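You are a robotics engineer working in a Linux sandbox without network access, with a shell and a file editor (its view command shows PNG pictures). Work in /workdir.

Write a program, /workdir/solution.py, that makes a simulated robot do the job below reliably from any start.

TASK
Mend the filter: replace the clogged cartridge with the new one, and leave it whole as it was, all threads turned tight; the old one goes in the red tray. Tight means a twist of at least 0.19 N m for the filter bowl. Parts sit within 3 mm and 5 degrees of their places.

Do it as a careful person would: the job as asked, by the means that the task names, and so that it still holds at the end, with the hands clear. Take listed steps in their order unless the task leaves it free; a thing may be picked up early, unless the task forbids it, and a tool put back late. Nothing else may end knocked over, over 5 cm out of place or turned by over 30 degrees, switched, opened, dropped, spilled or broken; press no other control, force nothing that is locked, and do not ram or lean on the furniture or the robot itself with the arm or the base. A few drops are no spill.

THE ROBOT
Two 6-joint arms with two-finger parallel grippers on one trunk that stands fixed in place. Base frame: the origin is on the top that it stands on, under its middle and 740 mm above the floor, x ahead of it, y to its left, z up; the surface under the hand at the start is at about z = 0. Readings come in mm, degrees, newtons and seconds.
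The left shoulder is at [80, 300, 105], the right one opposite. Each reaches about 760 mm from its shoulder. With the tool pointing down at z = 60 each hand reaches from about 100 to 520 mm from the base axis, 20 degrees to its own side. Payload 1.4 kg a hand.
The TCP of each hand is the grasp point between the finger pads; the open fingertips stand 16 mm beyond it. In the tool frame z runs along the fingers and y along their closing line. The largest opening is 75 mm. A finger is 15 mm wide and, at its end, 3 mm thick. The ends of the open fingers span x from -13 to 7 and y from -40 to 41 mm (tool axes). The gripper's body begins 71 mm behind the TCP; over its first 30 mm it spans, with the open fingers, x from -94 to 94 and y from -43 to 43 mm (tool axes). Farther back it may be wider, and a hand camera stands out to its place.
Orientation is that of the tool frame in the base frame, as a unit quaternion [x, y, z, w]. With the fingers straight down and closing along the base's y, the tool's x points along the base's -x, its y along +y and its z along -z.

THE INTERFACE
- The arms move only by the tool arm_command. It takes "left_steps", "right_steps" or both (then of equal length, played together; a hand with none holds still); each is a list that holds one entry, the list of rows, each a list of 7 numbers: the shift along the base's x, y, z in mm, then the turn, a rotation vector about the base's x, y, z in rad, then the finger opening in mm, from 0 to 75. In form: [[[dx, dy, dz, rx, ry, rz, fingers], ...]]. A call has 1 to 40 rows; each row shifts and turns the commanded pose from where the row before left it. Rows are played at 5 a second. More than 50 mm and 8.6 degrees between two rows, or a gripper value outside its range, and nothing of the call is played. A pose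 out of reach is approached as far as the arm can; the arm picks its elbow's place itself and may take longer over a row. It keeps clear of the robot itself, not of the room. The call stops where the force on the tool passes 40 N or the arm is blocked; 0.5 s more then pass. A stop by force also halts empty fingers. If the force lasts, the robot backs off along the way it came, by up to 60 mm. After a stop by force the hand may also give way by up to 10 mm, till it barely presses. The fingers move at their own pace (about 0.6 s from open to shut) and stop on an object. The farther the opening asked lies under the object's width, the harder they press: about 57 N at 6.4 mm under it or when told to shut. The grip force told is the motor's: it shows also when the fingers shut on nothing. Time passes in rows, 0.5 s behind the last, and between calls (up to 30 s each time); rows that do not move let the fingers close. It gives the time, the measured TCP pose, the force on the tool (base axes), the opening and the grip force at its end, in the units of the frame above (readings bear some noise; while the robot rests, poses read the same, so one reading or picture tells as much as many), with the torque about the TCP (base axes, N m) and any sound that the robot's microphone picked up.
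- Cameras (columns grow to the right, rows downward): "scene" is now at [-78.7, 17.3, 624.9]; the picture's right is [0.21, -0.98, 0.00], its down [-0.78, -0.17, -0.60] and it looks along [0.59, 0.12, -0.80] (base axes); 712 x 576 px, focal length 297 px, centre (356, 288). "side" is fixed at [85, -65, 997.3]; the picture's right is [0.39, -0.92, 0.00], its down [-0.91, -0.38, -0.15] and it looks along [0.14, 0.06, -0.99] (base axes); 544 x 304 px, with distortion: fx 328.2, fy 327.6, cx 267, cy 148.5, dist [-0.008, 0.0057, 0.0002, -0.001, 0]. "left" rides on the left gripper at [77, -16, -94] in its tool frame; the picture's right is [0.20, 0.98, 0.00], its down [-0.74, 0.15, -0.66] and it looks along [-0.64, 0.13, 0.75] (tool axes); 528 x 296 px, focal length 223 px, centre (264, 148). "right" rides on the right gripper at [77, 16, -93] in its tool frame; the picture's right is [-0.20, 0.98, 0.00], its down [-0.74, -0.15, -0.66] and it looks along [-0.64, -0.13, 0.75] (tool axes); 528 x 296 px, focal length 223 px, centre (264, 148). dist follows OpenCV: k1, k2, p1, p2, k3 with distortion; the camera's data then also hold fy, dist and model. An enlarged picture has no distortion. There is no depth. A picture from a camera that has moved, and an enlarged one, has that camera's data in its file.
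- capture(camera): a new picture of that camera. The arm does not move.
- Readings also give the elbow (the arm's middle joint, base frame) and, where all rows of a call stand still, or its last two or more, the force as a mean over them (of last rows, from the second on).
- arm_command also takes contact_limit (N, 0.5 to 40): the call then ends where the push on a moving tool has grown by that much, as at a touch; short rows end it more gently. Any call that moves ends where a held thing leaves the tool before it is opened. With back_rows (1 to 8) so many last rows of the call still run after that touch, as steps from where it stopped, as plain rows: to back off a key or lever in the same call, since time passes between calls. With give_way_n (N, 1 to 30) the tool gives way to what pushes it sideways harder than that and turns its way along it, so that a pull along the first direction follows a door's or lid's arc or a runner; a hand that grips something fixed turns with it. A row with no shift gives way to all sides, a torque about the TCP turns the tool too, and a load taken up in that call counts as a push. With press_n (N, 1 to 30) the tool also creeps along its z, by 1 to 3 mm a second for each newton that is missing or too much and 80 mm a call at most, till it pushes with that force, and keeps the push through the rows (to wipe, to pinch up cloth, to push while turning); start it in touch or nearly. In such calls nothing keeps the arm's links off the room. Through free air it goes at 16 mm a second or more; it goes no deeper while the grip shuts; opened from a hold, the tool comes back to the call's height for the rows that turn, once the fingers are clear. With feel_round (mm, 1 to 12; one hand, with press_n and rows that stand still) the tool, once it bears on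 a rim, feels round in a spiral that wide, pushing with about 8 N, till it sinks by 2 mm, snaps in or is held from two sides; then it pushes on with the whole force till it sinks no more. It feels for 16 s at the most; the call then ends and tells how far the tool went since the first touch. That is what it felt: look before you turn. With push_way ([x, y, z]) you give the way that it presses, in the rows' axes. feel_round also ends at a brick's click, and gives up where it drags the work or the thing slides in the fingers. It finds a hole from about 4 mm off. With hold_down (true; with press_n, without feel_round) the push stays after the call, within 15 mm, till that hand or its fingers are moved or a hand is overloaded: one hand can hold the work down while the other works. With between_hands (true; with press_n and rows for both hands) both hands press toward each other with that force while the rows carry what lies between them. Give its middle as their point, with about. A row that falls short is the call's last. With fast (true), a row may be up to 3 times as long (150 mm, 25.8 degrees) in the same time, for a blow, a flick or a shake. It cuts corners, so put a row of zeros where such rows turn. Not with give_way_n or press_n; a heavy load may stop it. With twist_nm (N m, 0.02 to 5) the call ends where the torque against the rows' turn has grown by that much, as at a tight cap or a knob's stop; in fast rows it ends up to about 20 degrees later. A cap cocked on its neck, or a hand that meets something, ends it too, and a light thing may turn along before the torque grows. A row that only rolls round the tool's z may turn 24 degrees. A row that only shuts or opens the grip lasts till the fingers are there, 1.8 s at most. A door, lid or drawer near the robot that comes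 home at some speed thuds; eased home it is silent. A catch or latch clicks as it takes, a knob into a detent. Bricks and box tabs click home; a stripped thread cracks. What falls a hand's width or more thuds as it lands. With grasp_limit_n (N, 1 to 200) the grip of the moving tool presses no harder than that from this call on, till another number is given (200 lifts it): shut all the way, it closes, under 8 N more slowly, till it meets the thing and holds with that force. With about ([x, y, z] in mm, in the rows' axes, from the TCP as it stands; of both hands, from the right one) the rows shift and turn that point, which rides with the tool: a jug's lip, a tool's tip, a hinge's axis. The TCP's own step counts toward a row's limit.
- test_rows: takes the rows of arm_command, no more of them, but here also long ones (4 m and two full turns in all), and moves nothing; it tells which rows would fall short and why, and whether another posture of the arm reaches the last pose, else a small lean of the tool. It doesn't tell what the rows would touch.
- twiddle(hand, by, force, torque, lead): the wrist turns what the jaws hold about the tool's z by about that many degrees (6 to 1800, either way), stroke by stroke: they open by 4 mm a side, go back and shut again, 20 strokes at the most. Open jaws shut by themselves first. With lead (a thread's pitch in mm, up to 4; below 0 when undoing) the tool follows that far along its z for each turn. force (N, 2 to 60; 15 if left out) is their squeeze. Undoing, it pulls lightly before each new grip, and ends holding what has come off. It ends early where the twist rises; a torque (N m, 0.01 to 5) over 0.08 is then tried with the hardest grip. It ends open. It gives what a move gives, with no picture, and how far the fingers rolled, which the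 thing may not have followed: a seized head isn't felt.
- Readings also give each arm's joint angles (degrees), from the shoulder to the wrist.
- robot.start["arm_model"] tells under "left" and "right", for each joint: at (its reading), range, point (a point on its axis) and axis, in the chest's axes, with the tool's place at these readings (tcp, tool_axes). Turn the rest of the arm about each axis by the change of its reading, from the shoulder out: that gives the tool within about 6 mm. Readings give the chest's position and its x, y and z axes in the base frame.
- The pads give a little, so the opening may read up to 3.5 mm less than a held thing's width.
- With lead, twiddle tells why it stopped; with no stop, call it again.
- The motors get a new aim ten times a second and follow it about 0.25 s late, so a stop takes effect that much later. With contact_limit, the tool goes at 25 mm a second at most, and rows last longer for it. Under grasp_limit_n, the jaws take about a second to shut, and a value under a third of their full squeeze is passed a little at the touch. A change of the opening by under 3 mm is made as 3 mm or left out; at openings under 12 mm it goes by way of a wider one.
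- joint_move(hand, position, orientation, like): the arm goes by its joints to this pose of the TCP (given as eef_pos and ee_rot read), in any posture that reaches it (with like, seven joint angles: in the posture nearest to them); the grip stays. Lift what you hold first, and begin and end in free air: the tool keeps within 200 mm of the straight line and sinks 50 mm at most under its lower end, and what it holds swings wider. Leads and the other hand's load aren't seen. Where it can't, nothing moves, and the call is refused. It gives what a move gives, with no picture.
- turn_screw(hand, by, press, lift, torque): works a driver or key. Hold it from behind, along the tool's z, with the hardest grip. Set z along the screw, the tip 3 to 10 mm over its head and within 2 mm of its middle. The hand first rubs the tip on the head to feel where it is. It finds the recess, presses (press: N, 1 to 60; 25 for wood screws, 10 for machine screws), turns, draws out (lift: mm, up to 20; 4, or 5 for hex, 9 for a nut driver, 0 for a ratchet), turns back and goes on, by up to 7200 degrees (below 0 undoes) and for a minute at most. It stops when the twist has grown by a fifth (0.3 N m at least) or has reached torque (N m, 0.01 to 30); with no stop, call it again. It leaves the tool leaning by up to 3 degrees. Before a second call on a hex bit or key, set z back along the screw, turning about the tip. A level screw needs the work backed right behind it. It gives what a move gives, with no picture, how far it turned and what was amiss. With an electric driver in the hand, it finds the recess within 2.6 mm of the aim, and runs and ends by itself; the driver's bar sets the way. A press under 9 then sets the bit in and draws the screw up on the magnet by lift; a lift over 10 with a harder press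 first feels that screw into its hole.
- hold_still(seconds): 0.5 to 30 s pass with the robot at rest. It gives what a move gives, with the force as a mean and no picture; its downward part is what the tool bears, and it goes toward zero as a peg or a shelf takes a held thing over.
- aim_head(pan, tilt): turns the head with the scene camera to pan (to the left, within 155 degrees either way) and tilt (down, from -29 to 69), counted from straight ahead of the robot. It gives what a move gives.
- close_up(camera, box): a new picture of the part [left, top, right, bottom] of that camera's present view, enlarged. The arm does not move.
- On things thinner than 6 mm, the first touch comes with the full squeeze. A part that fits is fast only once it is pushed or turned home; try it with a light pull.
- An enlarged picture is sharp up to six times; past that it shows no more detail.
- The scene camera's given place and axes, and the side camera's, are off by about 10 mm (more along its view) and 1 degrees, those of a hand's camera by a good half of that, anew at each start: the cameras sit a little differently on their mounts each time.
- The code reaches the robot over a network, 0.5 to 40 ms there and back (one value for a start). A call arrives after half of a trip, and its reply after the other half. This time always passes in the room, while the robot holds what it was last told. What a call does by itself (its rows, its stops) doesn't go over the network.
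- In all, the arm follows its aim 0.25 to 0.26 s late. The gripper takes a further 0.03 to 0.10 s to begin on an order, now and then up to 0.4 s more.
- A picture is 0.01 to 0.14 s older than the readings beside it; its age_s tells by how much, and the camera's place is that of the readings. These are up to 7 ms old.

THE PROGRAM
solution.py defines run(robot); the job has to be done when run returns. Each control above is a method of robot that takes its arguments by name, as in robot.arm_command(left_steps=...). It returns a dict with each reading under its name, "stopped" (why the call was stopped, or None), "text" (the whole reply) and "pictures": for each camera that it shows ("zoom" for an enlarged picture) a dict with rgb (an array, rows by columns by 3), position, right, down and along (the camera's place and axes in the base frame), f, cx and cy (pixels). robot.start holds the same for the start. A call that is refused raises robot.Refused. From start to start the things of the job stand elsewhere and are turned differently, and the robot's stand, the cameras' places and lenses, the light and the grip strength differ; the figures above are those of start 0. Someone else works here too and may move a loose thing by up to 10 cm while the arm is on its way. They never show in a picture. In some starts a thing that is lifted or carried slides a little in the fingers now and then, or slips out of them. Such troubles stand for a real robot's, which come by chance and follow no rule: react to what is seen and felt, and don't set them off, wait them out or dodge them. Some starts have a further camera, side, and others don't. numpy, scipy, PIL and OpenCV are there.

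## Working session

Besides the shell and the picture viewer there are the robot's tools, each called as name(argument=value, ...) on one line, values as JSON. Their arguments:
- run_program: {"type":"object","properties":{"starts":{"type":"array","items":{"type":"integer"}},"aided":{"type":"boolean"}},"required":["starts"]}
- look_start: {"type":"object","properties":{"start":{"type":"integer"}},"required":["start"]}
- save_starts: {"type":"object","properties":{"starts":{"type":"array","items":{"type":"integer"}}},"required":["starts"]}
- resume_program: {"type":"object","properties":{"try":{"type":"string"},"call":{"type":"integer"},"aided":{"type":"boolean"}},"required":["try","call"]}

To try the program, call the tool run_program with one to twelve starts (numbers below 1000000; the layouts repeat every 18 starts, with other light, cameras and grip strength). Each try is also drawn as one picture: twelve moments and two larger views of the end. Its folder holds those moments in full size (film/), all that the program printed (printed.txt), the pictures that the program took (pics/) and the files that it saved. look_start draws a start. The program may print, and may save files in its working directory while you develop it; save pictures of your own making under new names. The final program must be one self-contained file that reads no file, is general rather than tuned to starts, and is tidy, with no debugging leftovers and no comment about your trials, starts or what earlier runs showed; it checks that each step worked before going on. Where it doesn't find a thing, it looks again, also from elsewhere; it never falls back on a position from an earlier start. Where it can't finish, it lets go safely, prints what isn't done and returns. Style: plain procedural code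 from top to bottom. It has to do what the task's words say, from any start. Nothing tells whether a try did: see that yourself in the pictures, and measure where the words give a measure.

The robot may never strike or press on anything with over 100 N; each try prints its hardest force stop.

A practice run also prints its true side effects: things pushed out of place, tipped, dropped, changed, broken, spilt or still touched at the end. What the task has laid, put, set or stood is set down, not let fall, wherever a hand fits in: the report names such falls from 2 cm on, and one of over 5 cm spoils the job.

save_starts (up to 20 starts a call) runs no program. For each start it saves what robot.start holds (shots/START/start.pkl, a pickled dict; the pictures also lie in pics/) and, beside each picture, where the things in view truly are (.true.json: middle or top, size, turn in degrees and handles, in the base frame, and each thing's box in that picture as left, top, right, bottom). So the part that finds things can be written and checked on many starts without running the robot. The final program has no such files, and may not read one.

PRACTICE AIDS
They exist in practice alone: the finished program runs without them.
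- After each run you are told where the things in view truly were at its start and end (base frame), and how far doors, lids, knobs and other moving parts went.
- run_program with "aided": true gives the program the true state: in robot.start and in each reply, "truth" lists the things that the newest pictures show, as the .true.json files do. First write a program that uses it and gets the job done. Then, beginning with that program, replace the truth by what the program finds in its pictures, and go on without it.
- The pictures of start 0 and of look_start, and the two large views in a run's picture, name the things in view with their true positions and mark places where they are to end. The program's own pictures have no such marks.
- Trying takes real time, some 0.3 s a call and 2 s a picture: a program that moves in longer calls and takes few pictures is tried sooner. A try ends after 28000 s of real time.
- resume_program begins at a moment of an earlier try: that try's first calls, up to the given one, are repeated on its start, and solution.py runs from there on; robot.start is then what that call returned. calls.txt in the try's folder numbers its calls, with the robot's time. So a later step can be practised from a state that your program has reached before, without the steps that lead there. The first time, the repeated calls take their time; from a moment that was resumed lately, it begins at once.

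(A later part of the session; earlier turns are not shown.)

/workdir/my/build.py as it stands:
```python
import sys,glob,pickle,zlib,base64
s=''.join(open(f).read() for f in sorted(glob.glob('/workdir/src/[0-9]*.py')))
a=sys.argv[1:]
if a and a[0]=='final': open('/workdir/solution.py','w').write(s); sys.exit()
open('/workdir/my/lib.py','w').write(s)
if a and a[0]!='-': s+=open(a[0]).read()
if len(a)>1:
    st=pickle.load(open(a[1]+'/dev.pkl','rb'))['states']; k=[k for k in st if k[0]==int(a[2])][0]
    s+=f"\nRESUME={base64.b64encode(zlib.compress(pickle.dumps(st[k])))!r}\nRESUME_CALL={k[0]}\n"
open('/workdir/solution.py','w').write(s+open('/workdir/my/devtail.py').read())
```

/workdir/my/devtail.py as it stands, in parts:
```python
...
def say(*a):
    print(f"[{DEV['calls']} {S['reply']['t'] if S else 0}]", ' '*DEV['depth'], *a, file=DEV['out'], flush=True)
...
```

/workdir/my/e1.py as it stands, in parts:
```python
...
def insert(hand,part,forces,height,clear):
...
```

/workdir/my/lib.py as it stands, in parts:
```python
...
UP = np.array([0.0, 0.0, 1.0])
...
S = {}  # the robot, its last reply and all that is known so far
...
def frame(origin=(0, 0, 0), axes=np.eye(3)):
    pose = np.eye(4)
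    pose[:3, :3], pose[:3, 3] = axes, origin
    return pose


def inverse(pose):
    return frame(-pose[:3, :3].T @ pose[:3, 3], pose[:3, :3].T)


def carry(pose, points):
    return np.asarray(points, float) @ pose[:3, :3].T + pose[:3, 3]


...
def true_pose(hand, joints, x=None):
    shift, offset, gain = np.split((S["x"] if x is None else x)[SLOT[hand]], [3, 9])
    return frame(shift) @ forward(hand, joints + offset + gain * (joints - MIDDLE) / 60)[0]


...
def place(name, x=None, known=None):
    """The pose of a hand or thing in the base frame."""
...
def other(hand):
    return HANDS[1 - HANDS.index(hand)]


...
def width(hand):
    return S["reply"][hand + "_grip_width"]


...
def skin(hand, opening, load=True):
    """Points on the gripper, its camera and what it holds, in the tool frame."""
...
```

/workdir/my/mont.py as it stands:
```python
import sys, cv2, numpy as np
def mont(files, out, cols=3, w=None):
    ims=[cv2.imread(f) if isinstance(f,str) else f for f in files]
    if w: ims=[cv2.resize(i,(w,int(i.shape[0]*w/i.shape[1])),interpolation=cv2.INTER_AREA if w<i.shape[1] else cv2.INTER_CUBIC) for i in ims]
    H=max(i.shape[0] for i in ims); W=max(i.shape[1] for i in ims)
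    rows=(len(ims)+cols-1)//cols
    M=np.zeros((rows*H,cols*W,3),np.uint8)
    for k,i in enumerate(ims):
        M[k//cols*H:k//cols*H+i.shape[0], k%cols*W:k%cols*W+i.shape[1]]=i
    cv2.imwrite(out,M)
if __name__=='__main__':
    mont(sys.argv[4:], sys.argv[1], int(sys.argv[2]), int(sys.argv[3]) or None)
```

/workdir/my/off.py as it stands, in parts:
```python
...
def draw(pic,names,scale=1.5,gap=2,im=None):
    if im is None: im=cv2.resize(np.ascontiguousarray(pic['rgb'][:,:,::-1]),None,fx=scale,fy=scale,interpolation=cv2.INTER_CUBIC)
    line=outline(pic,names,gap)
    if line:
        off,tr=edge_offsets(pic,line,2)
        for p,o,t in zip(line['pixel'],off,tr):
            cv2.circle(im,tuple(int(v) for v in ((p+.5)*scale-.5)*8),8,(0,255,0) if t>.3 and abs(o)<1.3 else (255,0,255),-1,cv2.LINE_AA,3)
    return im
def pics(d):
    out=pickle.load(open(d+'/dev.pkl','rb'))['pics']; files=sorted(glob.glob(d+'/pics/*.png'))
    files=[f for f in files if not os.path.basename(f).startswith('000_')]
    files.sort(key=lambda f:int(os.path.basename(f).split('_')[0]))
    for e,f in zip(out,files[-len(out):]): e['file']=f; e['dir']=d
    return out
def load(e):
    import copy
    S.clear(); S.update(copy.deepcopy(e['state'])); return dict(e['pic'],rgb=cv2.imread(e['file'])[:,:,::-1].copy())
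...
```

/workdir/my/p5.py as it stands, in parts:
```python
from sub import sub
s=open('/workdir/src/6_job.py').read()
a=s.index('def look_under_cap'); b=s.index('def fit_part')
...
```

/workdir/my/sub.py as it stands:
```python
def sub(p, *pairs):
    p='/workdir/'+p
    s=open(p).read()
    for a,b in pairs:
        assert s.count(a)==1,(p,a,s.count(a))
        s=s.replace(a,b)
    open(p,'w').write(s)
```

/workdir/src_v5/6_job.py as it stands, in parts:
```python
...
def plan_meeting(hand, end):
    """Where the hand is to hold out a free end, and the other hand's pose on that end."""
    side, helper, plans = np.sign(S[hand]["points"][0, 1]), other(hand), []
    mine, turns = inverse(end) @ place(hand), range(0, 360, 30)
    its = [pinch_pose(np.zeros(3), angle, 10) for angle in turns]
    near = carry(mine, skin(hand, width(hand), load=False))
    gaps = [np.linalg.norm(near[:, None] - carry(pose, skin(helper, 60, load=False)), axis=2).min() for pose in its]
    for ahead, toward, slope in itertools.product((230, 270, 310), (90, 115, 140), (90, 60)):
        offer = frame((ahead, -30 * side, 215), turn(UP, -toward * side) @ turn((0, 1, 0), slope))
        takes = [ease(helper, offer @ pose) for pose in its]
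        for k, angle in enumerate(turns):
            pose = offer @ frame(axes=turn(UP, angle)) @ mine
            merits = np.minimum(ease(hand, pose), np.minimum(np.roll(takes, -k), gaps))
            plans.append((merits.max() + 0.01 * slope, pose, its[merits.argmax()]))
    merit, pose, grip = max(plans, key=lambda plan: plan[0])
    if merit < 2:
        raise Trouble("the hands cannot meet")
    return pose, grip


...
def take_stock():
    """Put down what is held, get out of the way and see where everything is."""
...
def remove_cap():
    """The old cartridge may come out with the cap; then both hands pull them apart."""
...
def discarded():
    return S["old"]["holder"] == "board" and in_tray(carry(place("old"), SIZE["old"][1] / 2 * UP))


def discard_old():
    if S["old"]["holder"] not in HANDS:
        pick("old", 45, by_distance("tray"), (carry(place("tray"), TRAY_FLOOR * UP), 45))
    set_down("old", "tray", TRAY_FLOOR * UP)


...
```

```bash
cd /workdir; grep -v "^\[[0-9 .]*\] *observe .* scene .*share 0\.[0-4]" runs/036_start206/log.txt | cut -c1-230 | awk '{k=$1; c[k]++; if (c[k]<=40) print}' | grep -v "share 0.[0-4]" | tail -62
```

```text
[143 217.3]  > take_stock
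[144 218.6]   set_fingers(1) right at [265.1   1.8 207.2] off [-0.1 -0.4 -0.1] [0.1 0.  0.2] F [-1.2, -0.1, 0.3] T [0.0, -0.02, 0.01] w 75.2 0.1 q [ 32. -18. 142. -19.  44.  71.]
[145 220.1]   > rest left
[145 220.1]   > rest right
[147 223.7]   observe 147 scene ['head', 'board'] share 0.99 [-0.4  0.2 -0.2] [ 0. -0. -0.]
[147 223.7]   > search tray
[147 223.7]    > rest left
[147 223.7]    > rest right
[147 223.7]    > find_tray scene
[148 223.7]     observe 148 scene ['tray'] share 0.95 [-0. -0.  0.] [0. 0. 0.]
[149 223.7]   observe 149 scene ['bowl'] share 0.71 [-0.   0.2 -0. ] [-0. -0. -0.] bowl: est [  94.5 -148.2   51.8] tilt 0.3 ERR [ 0.5 -1.2 -1.2] true tilt 0
[150 223.7]   > search old
[150 223.7]    > rest left
[150 223.7]    > rest right
[153 223.7]    observe 153 scene ['old', 'cap'] share 0.87 [-0.   0.1 -0. ] [-0. -0. -0.] old: est [  6.3 110.5  45. ] tilt 59.2 ERR [-1.7 -0.5  2. ] true tilt 60 cap: est [  6.  140.6  63. ] tilt 59.2 ERR [-2.  -0.4  2. ] true ti
[153 223.7]    observe 153 scene ['old', 'cap'] share 0.51 [-0.  0. -0.] [-0. -0. -0.] old: est [ 12.4 108.4  33.9] tilt 81.6 ERR [ 4.4 -2.6 -9.1] true tilt 60 cap: est [ 21.  142.   38.9] tilt 81.6 ERR [ 13.    1.  -22.1] true ti
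[153 223.7]    observe 153 scene ['old', 'cap'] share 0.86 [-0.   0.1 -0. ] [-0. -0. -0.] old: est [  6.4 110.5  45. ] tilt 59.2 ERR [-1.6 -0.5  2. ] true tilt 60 cap: est [  6.  140.7  62.9] tilt 59.2 ERR [-2.  -0.3  1.9] true ti
[153 223.7]    observe 153 scene ['old', 'cap'] share 0.87 [-0.   0.2 -0. ] [-0. -0. -0.] old: est [  6.2 110.5  45.2] tilt 59.3 ERR [-1.8 -0.5  2.2] true tilt 60 cap: est [  5.9 140.6  63. ] tilt 59.2 ERR [-2.1 -0.4  2. ] true ti
[154 223.7]   observe 154 scene ['new'] share 0.89 [0.1 0.1 0.1] [-0.  0. -0.] new: est [ -83.6 -175.3   46.7] tilt 0.3 ERR [-0.6 -0.3 -0.3] true tilt 0
[154 223.7]  > remove_cap
[154 223.7]   > pick old 45
[154 223.7]    > rest right
[155 229.8]    set_fingers(1) left at [283.  356.7 240.2] off [ 0.2 -0.2 -0.2] [-0.  -0.   0.2] F [0.0, 0.0, -0.6] T [-0.01, 0.03, 0.01] w 46.0 0.0 q [-14. -17.  92.  77.  89.   4.]
[157 234.0]    observe 157 left ['head', 'board'] share 0.99 [ 1.7 -1.6  1.5] [-0.3  0.   0. ]
[158 234.0]    observe 158 left ['old', 'cap'] share 0.85 [-0.1 -0.1 -0.2] [-0.  -0.1 -0. ] old: est [  8.8 112.7  45.4] tilt 59.2 ERR [0.8 1.7 2.4] true tilt 60 cap: est [  8.7 142.8  63.4] tilt 59.2 ERR [0.7 1.8 2.4] true tilt 6
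[158 234.0]    observe 158 left ['old', 'cap'] share 0.87 [0. 0. 0.] [0. 0. 0.] old: est [  6.4 110.5  45.1] tilt 59.2 ERR [-1.6 -0.5  2.1] true tilt 60 cap: est [  6.2 140.7  63. ] tilt 59.2 ERR [-1.8 -0.3  2. ] true tilt 60
[158 234.0]    observe 158 left ['old', 'cap'] share 0.79 [0. 0. 0.] [0. 0. 0.] old: est [  2.3 109.6  51.6] tilt 46.2 ERR [-5.7 -1.4  8.6] true tilt 60 cap: est [  2.1 135.   75.8] tilt 46.2 ERR [-5.9 -6.  14.8] true tilt 60
[158 234.0]    observe 158 left ['old', 'cap'] share 0.88 [0. 0. 0.] [0. 0. 0.] old: est [  2.3 109.6  51.6] tilt 72.2 ERR [-5.7 -1.4  8.6] true tilt 60 cap: est [  2.  143.   62.3] tilt 72.2 ERR [-6.   2.   1.3] true tilt 60
[159 235.3]    reach(1) left at [253.6  50.6  82.5] off [-0.9  1.5 -1. ] [-0.1  0.1  0.2] F [1.2, -1.5, 0.6] T [0.03, 0.04, 0.03] w 46.0 0.1 q [ 60.  27.  84.  77.  95. -26.]
[161 237.1]    reach(2) left at [254.2  49.2  52.2] off [-0.4  0.2 -0.2] [-0.3 -0.   0.1] F [-0.5, -0.1, -0.9] T [0.05, -0.01, -0.01] w 46.0 0.0 q [ 60.  28.  89.  70.  95. -26.]
[165 240.0]    reach(4) left at [254.5  48.8  48. ] off [-0.  -0.3 -0.5] [ 0.3 -0.1 -0.3] F [0.0, 0.4, -1.1] T [0.0, 0.0, 0.05] w 46.0 0.0 q [ 60.  29.  89.  70.  95. -26.]
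[166 241.7]    set_fingers(1) left at [255.6  49.4  48.2] off [ 1.   0.3 -0.3] [ 0.3 -0.  -0.1] F [-0.1, -0.2, -0.2] T [0.0, 0.02, -0.04] w 31.2 30.5 q [ 60.  29.  89.  70.  95. -26.]
[167 242.9]   > pull_apart left cap
[167 242.9]    > meet left cap
[168 242.9]     observe 168 left ['old', 'cap'] share 0.90 [ 0.  0. -0.] [ 0.  0. -0.] old: est [ 10.7 113.   84.3] tilt 56.9 ERR [0.7 3.  1.3] true tilt 59 cap: est [ 10.3 142.3 103.5] tilt 56.9 ERR [1.3 1.3 2.5] true tilt 59
[168 242.9]     observe 168 left ['old', 'cap'] share 0.90 [ 0.  0. -0.] [ 0.  0. -0.] old: est [ 10.7 113.   84.3] tilt 56.9 ERR [0.7 3.  1.3] true tilt 59 cap: est [ 10.3 142.3 103.5] tilt 56.9 ERR [1.3 1.3 2.5] true tilt 59
[168 242.9]     > rest right
[170 253.2]     reach(1) left at [302.2   7.7 197.3] off [-0.3  1.2 -1.3] [ 0.9  0.3 -0.2] F [0.4, -0.8, 0.0] T [0.04, -0.01, -0.01] w 31.2 30.8 q [ 40.  -6. 105.  46.  80. 102.]
[171 253.2]     observe 171 left ['old', 'cap'] share 0.88 [-0. -0.  0.] [-0. -0. -0.] old: est [ 49.5  40.7 194.6] tilt 61.7 ERR [2.5 0.7 1.6] true tilt 62 cap: est [ 26.3  20.3 211.2] tilt 61.7 ERR [2.3 1.3 2.2] true tilt 62
[171 253.2]     observe 171 left ['old', 'cap'] share 0.88 [-0. -0.  0.] [-0. -0. -0.] old: est [ 49.5  40.7 194.6] tilt 61.7 ERR [2.5 0.7 1.6] true tilt 62 cap: est [ 26.3  20.3 211.2] tilt 61.7 ERR [2.3 1.3 2.2] true tilt 62
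[172 254.4]     set_fingers(1) right at [ 282.9 -359.8  242.4] off [ 0.7 -0.6  2.4] [ 0.3  0.  -0. ] F [0.1, -0.1, -0.3] T [-0.02, -0.03, 0.02] w 75.2 0.0 q [-17. -15.  90.  78.  86.  -6.]
[174 259.6]     reach(1) right at [224.5 -84.9 243.8] off [0.5 0.3 0.6] [-0.1  0.1 -0.2] F [1.9, -0.2, 0.9] T [-0.02, 0.0, 0.02] w 75.2 0.0 q [ 71. -46. 132.  27. 106. -52.]
[175 259.6]     observe 175 right ['old', 'cap'] share 0.85 [ 0.2  0.8 -1.4] [-0.3  0.1 -0. ] old: est [ 48.8  40.3 194.7] tilt 61.8 ERR [1.8 0.3 1.7] true tilt 62 cap: est [ 25.7  19.9 211.2] tilt 61.8 ERR [ 1.7 -0.1  2.2] true t
[177 261.5]     reach(2) right at [243.5 -61.  230.1] off [0.4 0.3 0.1] [ 0.1  0.2 -0.3] F [-0.6, -0.9, -0.3] T [-0.04, 0.06, -0.03] w 75.2 0.0 q [ 67. -41. 134.  18. 103. -53.]
[178 261.5]     observe 178 right ['old', 'cap'] share 0.85 [-0.9  0.8  0.2] [ 0.  -0.   0.2] old: est [ 48.9  39.8 194.2] tilt 62.0 ERR [ 1.9 -0.2  2.2] true tilt 62 cap: est [ 25.8  19.4 210.6] tilt 62.0 ERR [ 1.8 -0.6  1.6] tru
[183 265.7]     reach(5) right at [261.8 -40.  219.2] off [0.8 0.5 1.4] [ 0.2 -0.1 -0.2] F [-1.7, -4.4, 0.9] T [0.41, -0.12, 0.2] w 75.2 0.2 q [ 64. -35. 135.  11. 101. -54.]
[187 268.6]     reach(4) right at [269.1 -33.7 214.7] off [ 1.1 -0.3  0.1] [ 0.1  0.1 -0.5] F [-3.7, -8.5, 1.0] T [0.79, -0.3, 0.4] w 75.2 0.0 q [ 63. -33. 135.   9.  99. -55.]
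[188 269.9]     set_fingers(1) right at [274.2 -30.2 221.8] off [6.3 3.2 7.1] [ 1.1 -1.5 -0.7] F [0.9, -2.8, 2.8] T [0.02, 0.0, 0.01] w 0.0 39.9 q [ 62. -32. 135.   6.  99. -56.]
[188 269.9]     TROUBLE the other hand missed the cap
[188 269.9]    TROUBLE the other hand missed the cap
[188 269.9]   TROUBLE the other hand missed the cap
[188 269.9]  real 61.805580377578735 cpu 9.006274888
```

```bash
cd /workdir; ls runs/036_start206/film | tail -5; python3 - <<'E'
import cv2,glob,sys
sys.path.insert(0,'my')
from mont import mont
f=sorted(glob.glob('runs/036_start206/film/*'))
p=sorted(glob.glob('runs/036_start206/pics/*'))
print(p[-4:])
ims=[cv2.imread(x) for x in f[-3:]+p[-3:]]
print([i.shape for i in ims])
ims=[cv2.resize(i,None,fx=600/i.shape[1],fy=600/i.shape[1]) for i in ims]
mont(ims,'my/m.png',3)
E
```

```text
07_144s.png
08_168s.png
09_199s.png
10_236s.png
11_270s.png
['runs/036_start206/pics/206_zoom.json', 'runs/036_start206/pics/206_zoom.png', 'runs/036_start206/pics/209_zoom.json', 'runs/036_start206/pics/209_zoom.png']Traceback (most recent call last):
  File "<stdin>", line 8, in <module>
AttributeError: 'NoneType' object has no attribute 'shape'
```

View /workdir/my/m.png

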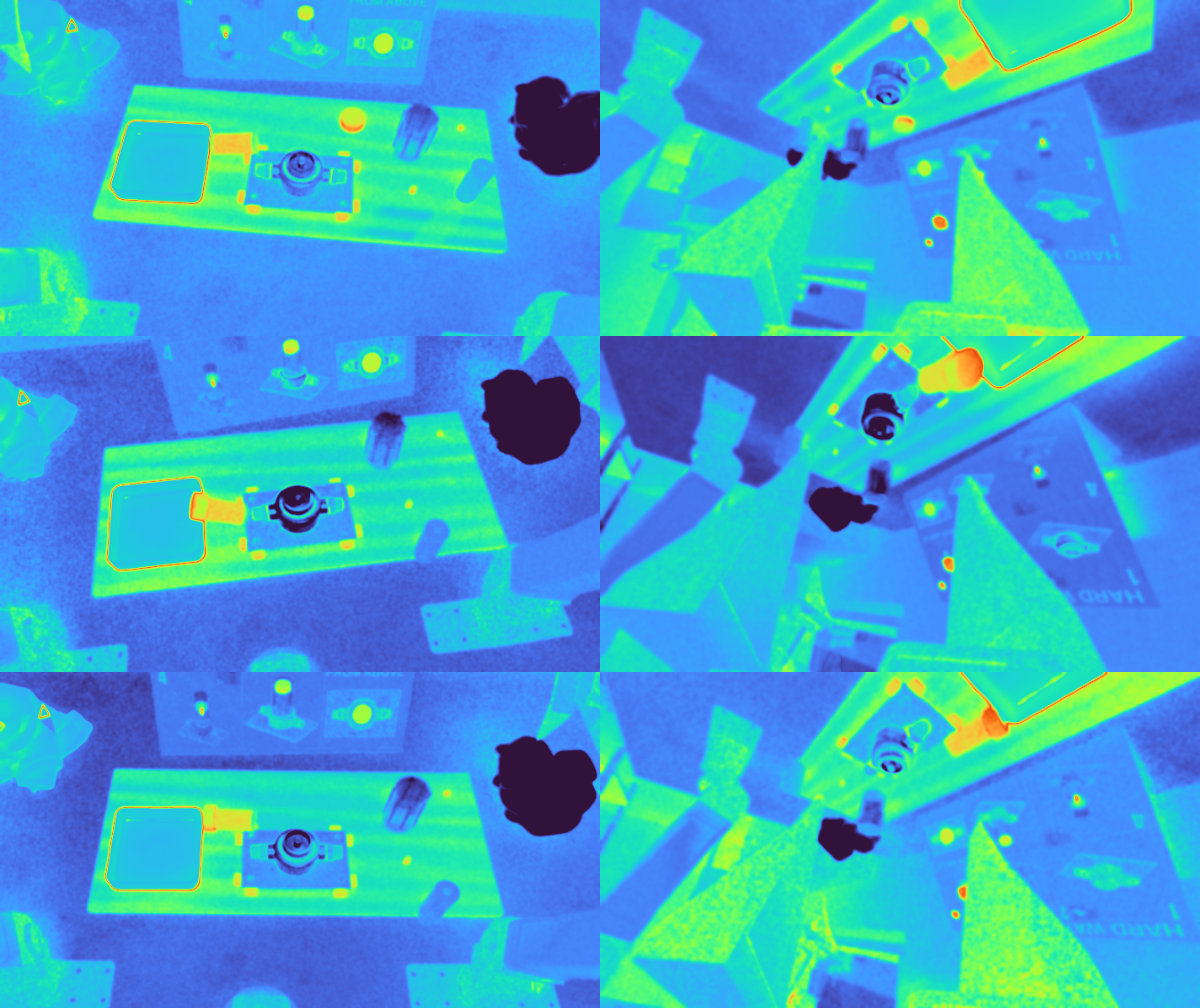

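```bash
cd /workdir; python3 - <<'E'
import cv2,glob,sys
sys.path.insert(0,'my')
from mont import mont
f=sorted(glob.glob('runs/036_start206/film/*.png'))
p=sorted(glob.glob('runs/036_start206/pics/*.png'))
ims=[cv2.imread(x) for x in f[-1:]+p[-3:]]
ims=[cv2.resize(i,None,fx=700/i.shape[1],fy=700/i.shape[1]) for i in ims]
mont(ims,'my/m.png',2)
E
```

```text
(no output)
```

View /workdir/my/m.png

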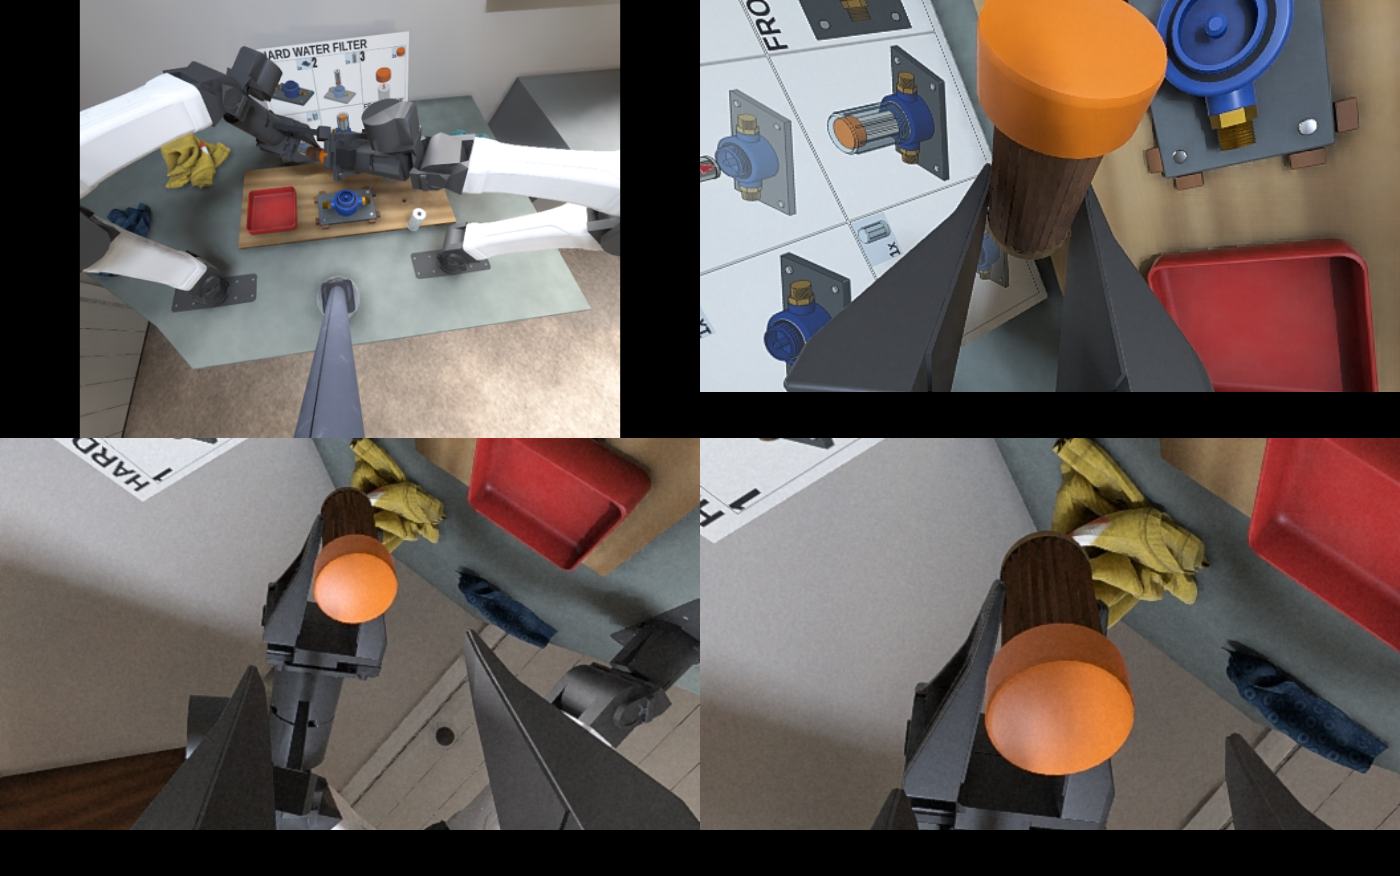

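```bash
cd /workdir/my; cat > t73.py <<'E'
from off import *
from scipy.spatial import ConvexHull
def sdist(pts,hullpts):
    eq=ConvexHull(hullpts).equations; return (pts@eq[:,:3].T+eq[:,3]).max(1)
seen=set()
for d in sorted(glob.glob('/workdir/runs/03[3-6]*')):
    P=[e for e in pics(d) if e['stack'][-1]=='meet']
    for e in P[1::2]:
        load(e); helper=e['pic']['camera'].split()[0]; hand=other(helper)
        H=true_pose(helper,S[helper]['goal'])@frame(36*UP); M=place(hand)
        rel=inverse(H)@M
        def cam(h): return np.array([(77,-16 if h=='left' else 16,-94),(82,-18 if h=='left' else 18,-118)])
        a=carry(rel,cam(hand)); b=carry(inverse(rel),cam(helper))
        g=np.linalg.norm(carry(rel,skin(hand,width(hand),False))[:,None]-skin(helper,60,False),axis=2).min()
        print(os.path.basename(d),e['stack'][-2][:5],helper,'holder cam in helper',a[0].round(0),'helper cam in holder',b[0].round(0),'gap',g.round(0),'tcp',rel[:3,3].round(0))
E
python3 t73.py
```

```text
033_start111 pull_ left holder cam in helper [121. -31. 122.] helper cam in holder [129.   2. 121.] gap 40.0 tcp [14. -0. 71.]
033_start111 stand right holder cam in helper [-71.  78. -26.] helper cam in holder [122.  90.  37.] gap 20.0 tcp [ 2.  6. 42.]
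033_start111 stand right holder cam in helper [-69.  75. -31.] helper cam in holder [124.  87.  31.] gap 20.0 tcp [ 2.  6. 41.]
033_start112 pull_ left holder cam in helper [117.  21. 132.] helper cam in holder [103.  52. 135.] gap 40.0 tcp [13.  1. 71.]
033_start114 pull_ left holder cam in helper [118. -28. 131.] helper cam in holder [118.   3. 131.] gap 40.0 tcp [15. -1. 71.]
033_start118 pull_ left holder cam in helper [119.  11. 132.] helper cam in holder [108.  43. 134.] gap 40.0 tcp [14.  1. 70.]
033_start119 pull_ left holder cam in helper [118. -30. 130.] helper cam in holder [122.   4. 129.] gap 40.0 tcp [15. -1. 71.]
033_start120 pull_ left holder cam in helper [118. -30. 130.] helper cam in holder [123.   3. 129.] gap 41.0 tcp [14. -1. 72.]
033_start122 pull_ left holder cam in helper [121. -23. 125.] helper cam in holder [126.   7. 124.] gap 39.0 tcp [14. -0. 70.]
033_start123 pull_ left holder cam in helper [119.   3. 132.] helper cam in holder [110.  36. 134.] gap 39.0 tcp [14.  1. 70.]
033_start124 pull_ left holder cam in helper [111. -35. 136.] helper cam in holder [114.  -2. 136.] gap 40.0 tcp [14. -1. 71.]
033_start125 pull_ left holder cam in helper [116. -16. 137.] helper cam in holder [113.  12. 138.] gap 41.0 tcp [13. -0. 72.]
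035_start108 pull_ left holder cam in helper [120. -18. 127.] helper cam in holder [123.  12. 126.] gap 38.0 tcp [13.  0. 70.]
035_start109 pull_ left holder cam in helper [119. -35. 127.] helper cam in holder [125.  -2. 126.] gap 41.0 tcp [15. -1. 72.]
035_start200 pull_ left holder cam in helper [116. -41. 130.] helper cam in holder [124.  -8. 129.] gap 42.0 tcp [15. -1. 73.]
035_start201 pull_ left holder cam in helper [119. -31. 127.] helper cam in holder [125.   1. 126.] gap 41.0 tcp [14. -0. 71.]
035_start201 stand right holder cam in helper [-101.   36.  -21.] helper cam in holder [122.  60.  78.] gap 21.0 tcp [-1.  3. 42.]
035_start201 stand left holder cam in helper [  8.  99. -40.] helper cam in holder [121.  95.  19.] gap 30.0 tcp [ 6.  7. 41.]
035_start202 pull_ left holder cam in helper [113. -26. 137.] helper cam in holder [113.   6. 137.] gap 40.0 tcp [13. -0. 71.]
035_start203 pull_ left holder cam in helper [114. -25. 137.] helper cam in holder [114.   6. 137.] gap 41.0 tcp [13. -0. 72.]
035_start204 pull_ left holder cam in helper [120.  24. 128.] helper cam in holder [109.  51. 130.] gap 41.0 tcp [14.  1. 71.]
035_start204 stand left holder cam in helper [  4. 102. 128.] helper cam in holder [-126.  -94.   29.] gap 19.0 tcp [ 7. 10. 47.]
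035_start205 pull_ right holder cam in helper [114. -15. 132.] helper cam in holder [-151.   15.  -72.] gap 31.0 tcp [15.  1. 61.]
036_start206 pull_ right holder cam in helper [-71. -43. -33.] helper cam in holder [164. -24.  53.] gap 13.0 tcp [-1. -5. 60.]
```

```bash
cd /workdir; cat > my/p8.py <<'E'
from sub import sub
sub('src/6_job.py',
('''    gaps = [np.linalg.norm(near[:, None] - carry(pose, skin(helper, 60, load=False)), axis=2).min() for pose in its]
''','''    far = skin(helper, 60, load=False)
    gaps = np.array([np.linalg.norm(near[:, None] - carry(pose, far), axis=2).min() for pose in its])
    gaps[gaps < 17] = 0
'''))
E
PYTHONPATH=my python3 my/p8.py; cat > my/e42.py <<'E'

def resumed():
    for _ in range(4):
        try:
            take_stock()
            if S['cap']['holder']=='old': remove_cap()
            if not discarded(): discard_old()
            say('discarded',discarded()); return
        except Trouble as e: print(e)
E
python3 my/build.py my/e42.py runs/035_start206 143
```

```text
(no output)
```

resume_program(try="035_start206", call=143, aided=true)

```text
start 206: the program ran to its end; ended at 332 s after 103 calls; force stops 0; side effects: none; picture: runs/037_start206/film.png
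truly, at the start (base frame, mm): new cartridge middle [168.0, -225.0, 47.0], turned -125.0 degrees; centring cap middle [250.0, -50.0, 126.0], turned -90.0 degrees; filter bowl middle [250.0, -50.0, 98.0], turned -90.0 degrees; clogged cartridge middle [250.0, -50.0, 91.0], turned -90.0 degrees; scrap tray top [260.0, 155.0, 16.0], turned -90.0 degrees; yellow t-shirt middle [476.0, 406.0, 35.0], its own corners (two of the hem, then the upper outer ends) [[572.0, 420.0, 2.0], [485.0, 440.0, 2.0], [400.0, 473.0, 1.0], [515.0, 319.0, 1.0]], the middle of its top edge [390.0, 356.0, 9.0], 22% lying open; teal t-shirt middle [389.0, -458.0, 29.0], its own corners (two of the hem, then the upper outer ends) [[443.0, -442.0, 1.0], [431.0, -505.0, 1.0], [397.0, -558.0, 2.0], [344.0, -442.0, 1.0]], the middle of its top edge [394.0, -512.0, 27.0], 21% lying open; red tray middle [260.0, 155.0, 27.0], turned -90.0 degrees; filter leaflet middle [562.0, -69.0, 133.0], turned -85.0 degrees; filter parts board middle [295.0, -50.0, 12.0], turned -90.0 degrees; filter head middle [250.0, -50.0, 42.0], turned -90.0 degrees
truly, at the end (base frame, mm): new cartridge middle [168.0, -225.0, 47.0], turned -125.0 degrees; centring cap middle [209.0, -320.0, 20.0], turned 51.0 degrees; filter bowl middle [345.0, -197.0, 53.0], turned -95.0 degrees; clogged cartridge middle [261.0, 156.0, 31.0], turned -126.0 degrees; scrap tray top [260.0, 155.0, 16.0], turned -90.0 degrees; teal t-shirt middle [389.0, -458.0, 29.0], its own corners (two of the hem, then the upper outer ends) [[443.0, -442.0, 1.0], [431.0, -505.0, 1.0], [397.0, -558.0, 2.0], [344.0, -442.0, 1.0]], the middle of its top edge [394.0, -512.0, 27.0], 21% lying open; filter head middle [251.0, -50.0, 42.0], turned -90.0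 degrees; yellow t-shirt middle [476.0, 406.0, 35.0], its own corners (two of the hem, then the upper outer ends) [[572.0, 420.0, 2.0], [485.0, 440.0, 2.0], [400.0, 473.0, 1.0], [515.0, 319.0, 1.0]], the middle of its top edge [390.0, 356.0, 9.0], 22% lying open; filter parts board middle [295.0, -50.0, 12.0], turned -90.0 degrees; red tray middle [260.0, 155.0, 27.0], turned -90.0 degrees; filter leaflet middle [562.0, -69.0, 133.0], turned -85.0 degrees
the hands cannot meet
```

```bash
cd /workdir; python3 my/build.py my/e42.py runs/035_start207 136
```

```text
(no output)
```

resume_program(try="035_start207", call=136, aided=true)

```text
start 207: the program ran to its end; ended at 298 s after 75 calls; force stops 0; side effects: none; picture: runs/038_start207/film.png
truly, at the start (base frame, mm): new cartridge middle [167.0, -242.0, 47.0], turned -33.0 degrees; centring cap middle [250.0, -50.0, 126.0], turned -90.0 degrees; filter bowl middle [250.0, -50.0, 98.0], turned -90.0 degrees; clogged cartridge middle [250.0, -50.0, 91.0], turned -90.0 degrees; scrap tray top [260.0, 155.0, 16.0], turned -90.0 degrees; yellow t-shirt middle [476.0, 406.0, 35.0], its own corners (two of the hem, then the upper outer ends) [[572.0, 420.0, 2.0], [485.0, 440.0, 2.0], [400.0, 473.0, 1.0], [515.0, 319.0, 1.0]], the middle of its top edge [390.0, 356.0, 9.0], 22% lying open; teal t-shirt middle [389.0, -458.0, 29.0], its own corners (two of the hem, then the upper outer ends) [[443.0, -442.0, 1.0], [431.0, -505.0, 1.0], [397.0, -558.0, 2.0], [344.0, -442.0, 1.0]], the middle of its top edge [394.0, -512.0, 27.0], 21% lying open; red tray middle [260.0, 155.0, 27.0], turned -90.0 degrees; filter parts board middle [295.0, -50.0, 12.0], turned -90.0 degrees; filter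 head middle [250.0, -50.0, 42.0], turned -90.0 degrees; filter leaflet middle [568.0, -30.0, 133.0], turned -88.0 degrees
truly, at the end (base frame, mm): new cartridge middle [167.0, -242.0, 47.0], turned -33.0 degrees; centring cap middle [372.0, -143.0, 20.0], turned 142.0 degrees; filter bowl middle [327.0, -218.0, 53.0], turned -99.0 degrees; clogged cartridge middle [265.0, 164.0, 32.0], turned 57.0 degrees; scrap tray top [261.0, 157.0, 16.0], turned -89.0 degrees; filter parts board middle [295.0, -50.0, 12.0], turned -90.0 degrees; filter head middle [251.0, -50.0, 42.0], turned -90.0 degrees; filter leaflet middle [568.0, -30.0, 133.0], turned -88.0 degrees; yellow t-shirt middle [476.0, 406.0, 35.0], its own corners (two of the hem, then the upper outer ends) [[572.0, 420.0, 2.0], [485.0, 440.0, 2.0], [400.0, 473.0, 1.0], [515.0, 319.0, 1.0]], the middle of its top edge [390.0, 356.0, 9.0], 22% lying open; red tray middle [261.0, 157.0, 27.0], turned -89.0 degrees; teal t-shirt middle [389.0, -458.0, 29.0], its own corners (two of the hem, then the upper outer ends) [[443.0, -442.0, 1.0], [431.0, -505.0, 1.0], [397.0, -558.0, 2.0], [344.0, -442.0, 1.0]], the middle of its top edge [394.0, -512.0, 27.0], 21% lying open
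```

```bash
cd /workdir; python3 my/build.py my/e42.py runs/035_start109 167
```

```text
(no output)
```

resume_program(try="035_start109", call=167, aided=true)

```text
start 109: the program ran to its end; ended at 303 s after 64 calls; force stops 0; side effects: none; picture: runs/039_start109/film.png
truly, at the start (base frame, mm): new cartridge middle [303.0, -250.0, 47.0], turned -54.0 degrees; centring cap middle [300.0, 0.0, 126.0], turned -90.0 degrees; filter bowl middle [300.0, 0.0, 98.0], turned -90.0 degrees; clogged cartridge middle [300.0, 0.0, 91.0], turned -90.0 degrees; scrap tray top [310.0, 205.0, 16.0], turned -90.0 degrees; teal t-shirt middle [439.0, -408.0, 29.0], its own corners (two of the hem, then the upper outer ends) [[493.0, -392.0, 1.0], [481.0, -455.0, 1.0], [447.0, -508.0, 2.0], [394.0, -392.0, 1.0]], the middle of its top edge [444.0, -462.0, 27.0], 21% lying open; red tray middle [310.0, 205.0, 27.0], turned -90.0 degrees; yellow t-shirt middle [526.0, 456.0, 35.0], its own corners (two of the hem, then the upper outer ends) [[622.0, 470.0, 2.0], [535.0, 490.0, 2.0], [450.0, 523.0, 1.0], [565.0, 369.0, 1.0]], the middle of its top edge [440.0, 406.0, 9.0], 22% lying open; filter parts board middle [345.0, 0.0, 12.0], turned -90.0 degrees; filter head middle [300.0, 0.0, 42.0], turned -90.0 degrees; filter leaflet middle [620.0, 16.0, 133.0], turned -87.0 degrees
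truly, at the end (base frame, mm): new cartridge middle [303.0, -250.0, 47.0], turned -54.0 degrees; centring cap middle [426.0, -78.0, 20.0], turned -127.0 degrees; filter bowl middle [379.0, -167.0, 53.0], turned -76.0 degrees; clogged cartridge middle [350.0, 106.0, 33.0], turned 147.0 degrees; scrap tray top [310.0, 210.0, 16.0], turned -88.0 degrees; red tray middle [310.0, 210.0, 27.0], turned -88.0 degrees; filter head middle [300.0, 0.0, 42.0], turned -90.0 degrees; filter parts board middle [345.0, 0.0, 12.0], turned -90.0 degrees; teal t-shirt middle [439.0, -408.0, 29.0], its own corners (two of the hem, then the upper outer ends) [[493.0, -392.0, 1.0], [481.0, -455.0, 1.0], [447.0, -508.0, 2.0], [394.0, -392.0, 1.0]], the middle of its top edge [444.0, -462.0, 27.0], 21% lying open; filter leaflet middle [620.0, 16.0, 133.0], turned -87.0 degrees; yellow t-shirt middle [526.0, 456.0, 35.0], its own corners (two of the hem, then the upper outer ends) [[622.0, 470.0, 2.0], [535.0, 490.0, 2.0], [450.0, 523.0, 1.0], [565.0, 369.0, 1.0]], the middle of its top edge [440.0, 406.0, 9.0], 22% lying open
the old cartridge is not where it was
the old cartridge is not where it was
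the old cartridge is not where it was
the old cartridge is not where it was
```

```bash
cd /workdir; grep -n "old'\]\|> pick\|TROUBLE" runs/039_start109/log.txt | cut -c1-200 | sed -E 's/\[-?[0-9. -]+\] \[-?[0-9. -]+\] old/old/' | head -44; cd my; python3 - <<'E'
from off import *
for e in pics('/workdir/runs/039_start109')[:14]: print(e['n'],e['pic']['camera'],e['stack'][-2:])
E
```

```text
26:[189 263.9]   observe 189 scene ['old'] share 0.00 old: est [-855.5    0.8   35.2] tilt 0.0 ERR [-905.5 -105.2    2.2] true tilt 100
30:[190 263.9]    observe 190 scene ['old'] share 0.07 old: est [ 0.  0. 91.] tilt 0.0 ERR [ -50. -106.   58.] true tilt 100
31:[190 263.9]    observe 190 scene ['old'] share 0.12 old: est [ 0.   0.  95.5] tilt 0.0 ERR [ -50.  -106.    62.5] true tilt 100
32:[190 263.9]    observe 190 scene ['old'] share 0.11 old: est [  0.   0. 100.] tilt 0.0 ERR [ -50. -106.   67.] true tilt 100
33:[192 263.9]    observe 192 scene ['old'] share 0.19 old: est [19.6 90.1 47. ] tilt 0.0 ERR [-30.4 -15.9  14. ] true tilt 100
34:[192 263.9]    observe 192 scene ['old'] share 0.55 old: est [ 52.2 111.4  28.1] tilt 89.9 ERR [ 2.2  5.4 -4.9] true tilt 100
35:[192 263.9]    observe 192 scene ['old'] share 0.50 old: est [ 53.1 105.1  28.1] tilt 89.8 ERR [ 3.1 -0.9 -4.9] true tilt 100
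36:[192 263.9]    observe 192 scene ['old'] share 0.46 old: est [ 47.  124.8  28. ] tilt 90.0 ERR [-3.  18.8 -5. ] true tilt 100
37:[192 263.9]    observe 192 scene ['old'] share 0.49 old: est [ 49.6 115.1  28. ] tilt 90.0 ERR [-0.4  9.1 -5. ] true tilt 100
38:[192 263.9]    observe 192 scene ['old'] share 0.59 old: est [ 44.7 113.8  34.5] tilt 77.0 ERR [-5.3  7.8  1.5] true tilt 100
39:[192 263.9]    observe 192 scene ['old'] share 0.38 old: est [ 44.7 113.8  34.5] tilt 103.0 ERR [-5.3  7.8  1.5] true tilt 100
40:[192 263.9]    observe 192 scene ['old'] share 0.67 old: est [ 43.4 105.2  39.9] tilt 76.3 ERR [-6.6 -0.8  6.9] true tilt 100
41:[192 263.9]    observe 192 scene ['old'] share 0.13 old: est [ 39.4 112.4  41.5] tilt 117.0 ERR [-10.6   6.4   8.5] true tilt 100
42:[192 263.9]    observe 192 scene ['old'] share 0.53 old: est [ 52.2 105.5  28. ] tilt 90.0 ERR [ 2.2 -0.5 -5. ] true tilt 100
43:[192 263.9]    observe 192 scene ['old'] share 0.57 old: est [ 47.3 104.2  34.5] tilt 77.0 ERR [-2.7 -1.8  1.5] true tilt 100
44:[192 263.9]    observe 192 scene ['old'] share 0.62 old: est [ 44.7 105.   38.5] tilt 98.5 ERR [-5.3 -1.   5.5] true tilt 100
45:[192 263.9]    observe 192 scene ['old'] share 0.66 old: est [ 42.6 105.1  40.9] tilt 76.5 ERR [-7.4 -0.9  7.9] true tilt 100
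46:[192 263.9]    observe 192 scene ['old'] share 0.20 old: est [ 42.  102.9  41.5] tilt 117.0 ERR [-8.  -3.1  8.5] true tilt 100
47:[192 263.9]    observe 192 scene ['old'] share 0.63 old: est [ 50.6 111.1  30.1] tilt 89.1 ERR [ 0.6  5.1 -2.9] true tilt 100
48:[192 263.9]    observe 192 scene ['old'] share 0.58 old: est [ 42.1 123.3  34.5] tilt 77.0 ERR [-7.9 17.3  1.5] true tilt 100
49:[192 263.9]    observe 192 scene ['old'] share 0.58 old: est [ 42.1 123.3  34.5] tilt 103.0 ERR [-7.9 17.3  1.5] true tilt 100
50:[192 263.9]    observe 192 scene ['old'] share 0.50 old: est [ 36.9 121.8  41.5] tilt 63.0 ERR [-13.1  15.8   8.5] true tilt 100
51:[192 263.9]    observe 192 scene ['old'] share 0.16 old: est [ 36.9 121.8  41.5] tilt 117.0 ERR [-13.1  15.8   8.5] true tilt 100
54:[193 263.9]   > pick old 45
58:[197 271.9]    observe 197 left ['old'] share 0.23 old: est [ 43.5 105.3  39.9] tilt 76.3 ERR [-6.5 -0.7  6.9] true tilt 100
59:[197 271.9]    observe 197 left ['old'] share 0.21 old: est [ 43.5 105.3  39.9] tilt 76.3 ERR [-6.5 -0.7  6.9] true tilt 100
60:[197 271.9]    observe 197 left ['old'] share 0.31 old: est [ 38.5 104.   46.4] tilt 63.3 ERR [-11.5  -2.   13.4] true tilt 100
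61:[197 271.9]    observe 197 left ['old'] share 0.21 old: est [ 38.5 104.   46.4] tilt 89.3 ERR [-11.5  -2.   13.4] true tilt 100
62:[197 271.9]    observe 197 left ['old'] share 0.24 old: est [ 33.2 102.7  53.4] tilt 49.3 ERR [-16.8  -3.3  20.4] true tilt 100
63:[197 271.9]    observe 197 left ['old'] share 0.29 old: est [ 33.2 102.7  53.4] tilt 103.3 ERR [-16.8  -3.3  20.4] true tilt 100
64:[197 271.9]    TROUBLE the old cartridge is not where it was
65:[197 271.9]   TROUBLE the old cartridge is not where it was
77:[203 276.0]   observe 203 scene ['old'] share 0.69 old: est [ 43.4 105.3  40. ] tilt 76.5 ERR [-6.6 -0.7  7. ] true tilt 100
78:[203 276.0]   observe 203 scene ['old'] share 0.67 old: est [ 43.4 105.2  39.9] tilt 76.3 ERR [-6.6 -0.8  6.9] true tilt 100
79:[203 276.0]   observe 203 scene ['old'] share 0.67 old: est [ 38.5 104.   46.4] tilt 63.3 ERR [-11.5  -2.   13.4] true tilt 100
80:[203 276.0]   observe 203 scene ['old'] share 0.63 old: est [ 38.5 104.   46.4] tilt 89.3 ERR [-11.5  -2.   13.4] true tilt 100
81:[203 276.0]   observe 203 scene ['old'] share 0.18 old: est [ 33.2 102.7  53.4] tilt 49.3 ERR [-16.8  -3.3  20.4] true tilt 100
82:[203 276.0]   observe 203 scene ['old'] share 0.17 old: est [ 33.2 102.7  53.4] tilt 103.3 ERR [-16.8  -3.3  20.4] true tilt 100
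85:[204 276.0]   > pick old 45
89:[208 282.0]    observe 208 left ['old'] share 0.25 old: est [ 43.5 105.3  40. ] tilt 76.5 ERR [-6.5 -0.7  7. ] true tilt 100
90:[208 282.0]    observe 208 left ['old'] share 0.24 old: est [ 43.5 105.3  40. ] tilt 76.5 ERR [-6.5 -0.7  7. ] true tilt 100
91:[208 282.0]    observe 208 left ['old'] share 0.23 old: est [ 38.5 104.   46.5] tilt 63.5 ERR [-11.5  -2.   13.5] true tilt 100
92:[208 282.0]    observe 208 left ['old'] share 0.19 old: est [ 38.5 104.   46.5] tilt 89.5 ERR [-11.5  -2.   13.5] true tilt 100
93:[208 282.0]    observe 208 left ['old'] share 0.26 old: est [ 33.2 102.7  53.5] tilt 49.5 ERR [-16.8  -3.3  20.5] true tilt 100
173 right camera ['set_down', 'look']
174 right camera ['set_down', 'look_in_hand']
182 right camera ['let_go', 'look']
183 right camera ['set_down', 'look_at']
185 scene ['resumed', 'take_stock']
186 scene ['search', 'find_tray']
187 scene ['take_stock', 'look_at']
188 scene ['take_stock', 'look_at']
189 scene ['take_stock', 'look_at']
190 scene ['find_part', 'look_on_head']
191 scene ['search', 'find_part']
192 scene ['find_part', 'look_at']
193 scene ['take_stock', 'look_at']
196 left camera ['pick', 'look']
```

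```bash
cd /workdir/my; python3 - <<'E'
from off import *
E={e['n']:e for e in pics('/workdir/runs/039_start109')}
ims=[]
for n in (203,197):
    p=load(E[n]); s=700/p['rgb'].shape[1]
    ims.append(cv2.resize(p['rgb'][:,:,::-1],None,fx=s,fy=s)); ims.append(draw(p,['old'],s))
mont(ims,'/workdir/my/m.png',2)
E
```

```text
(no output)
```

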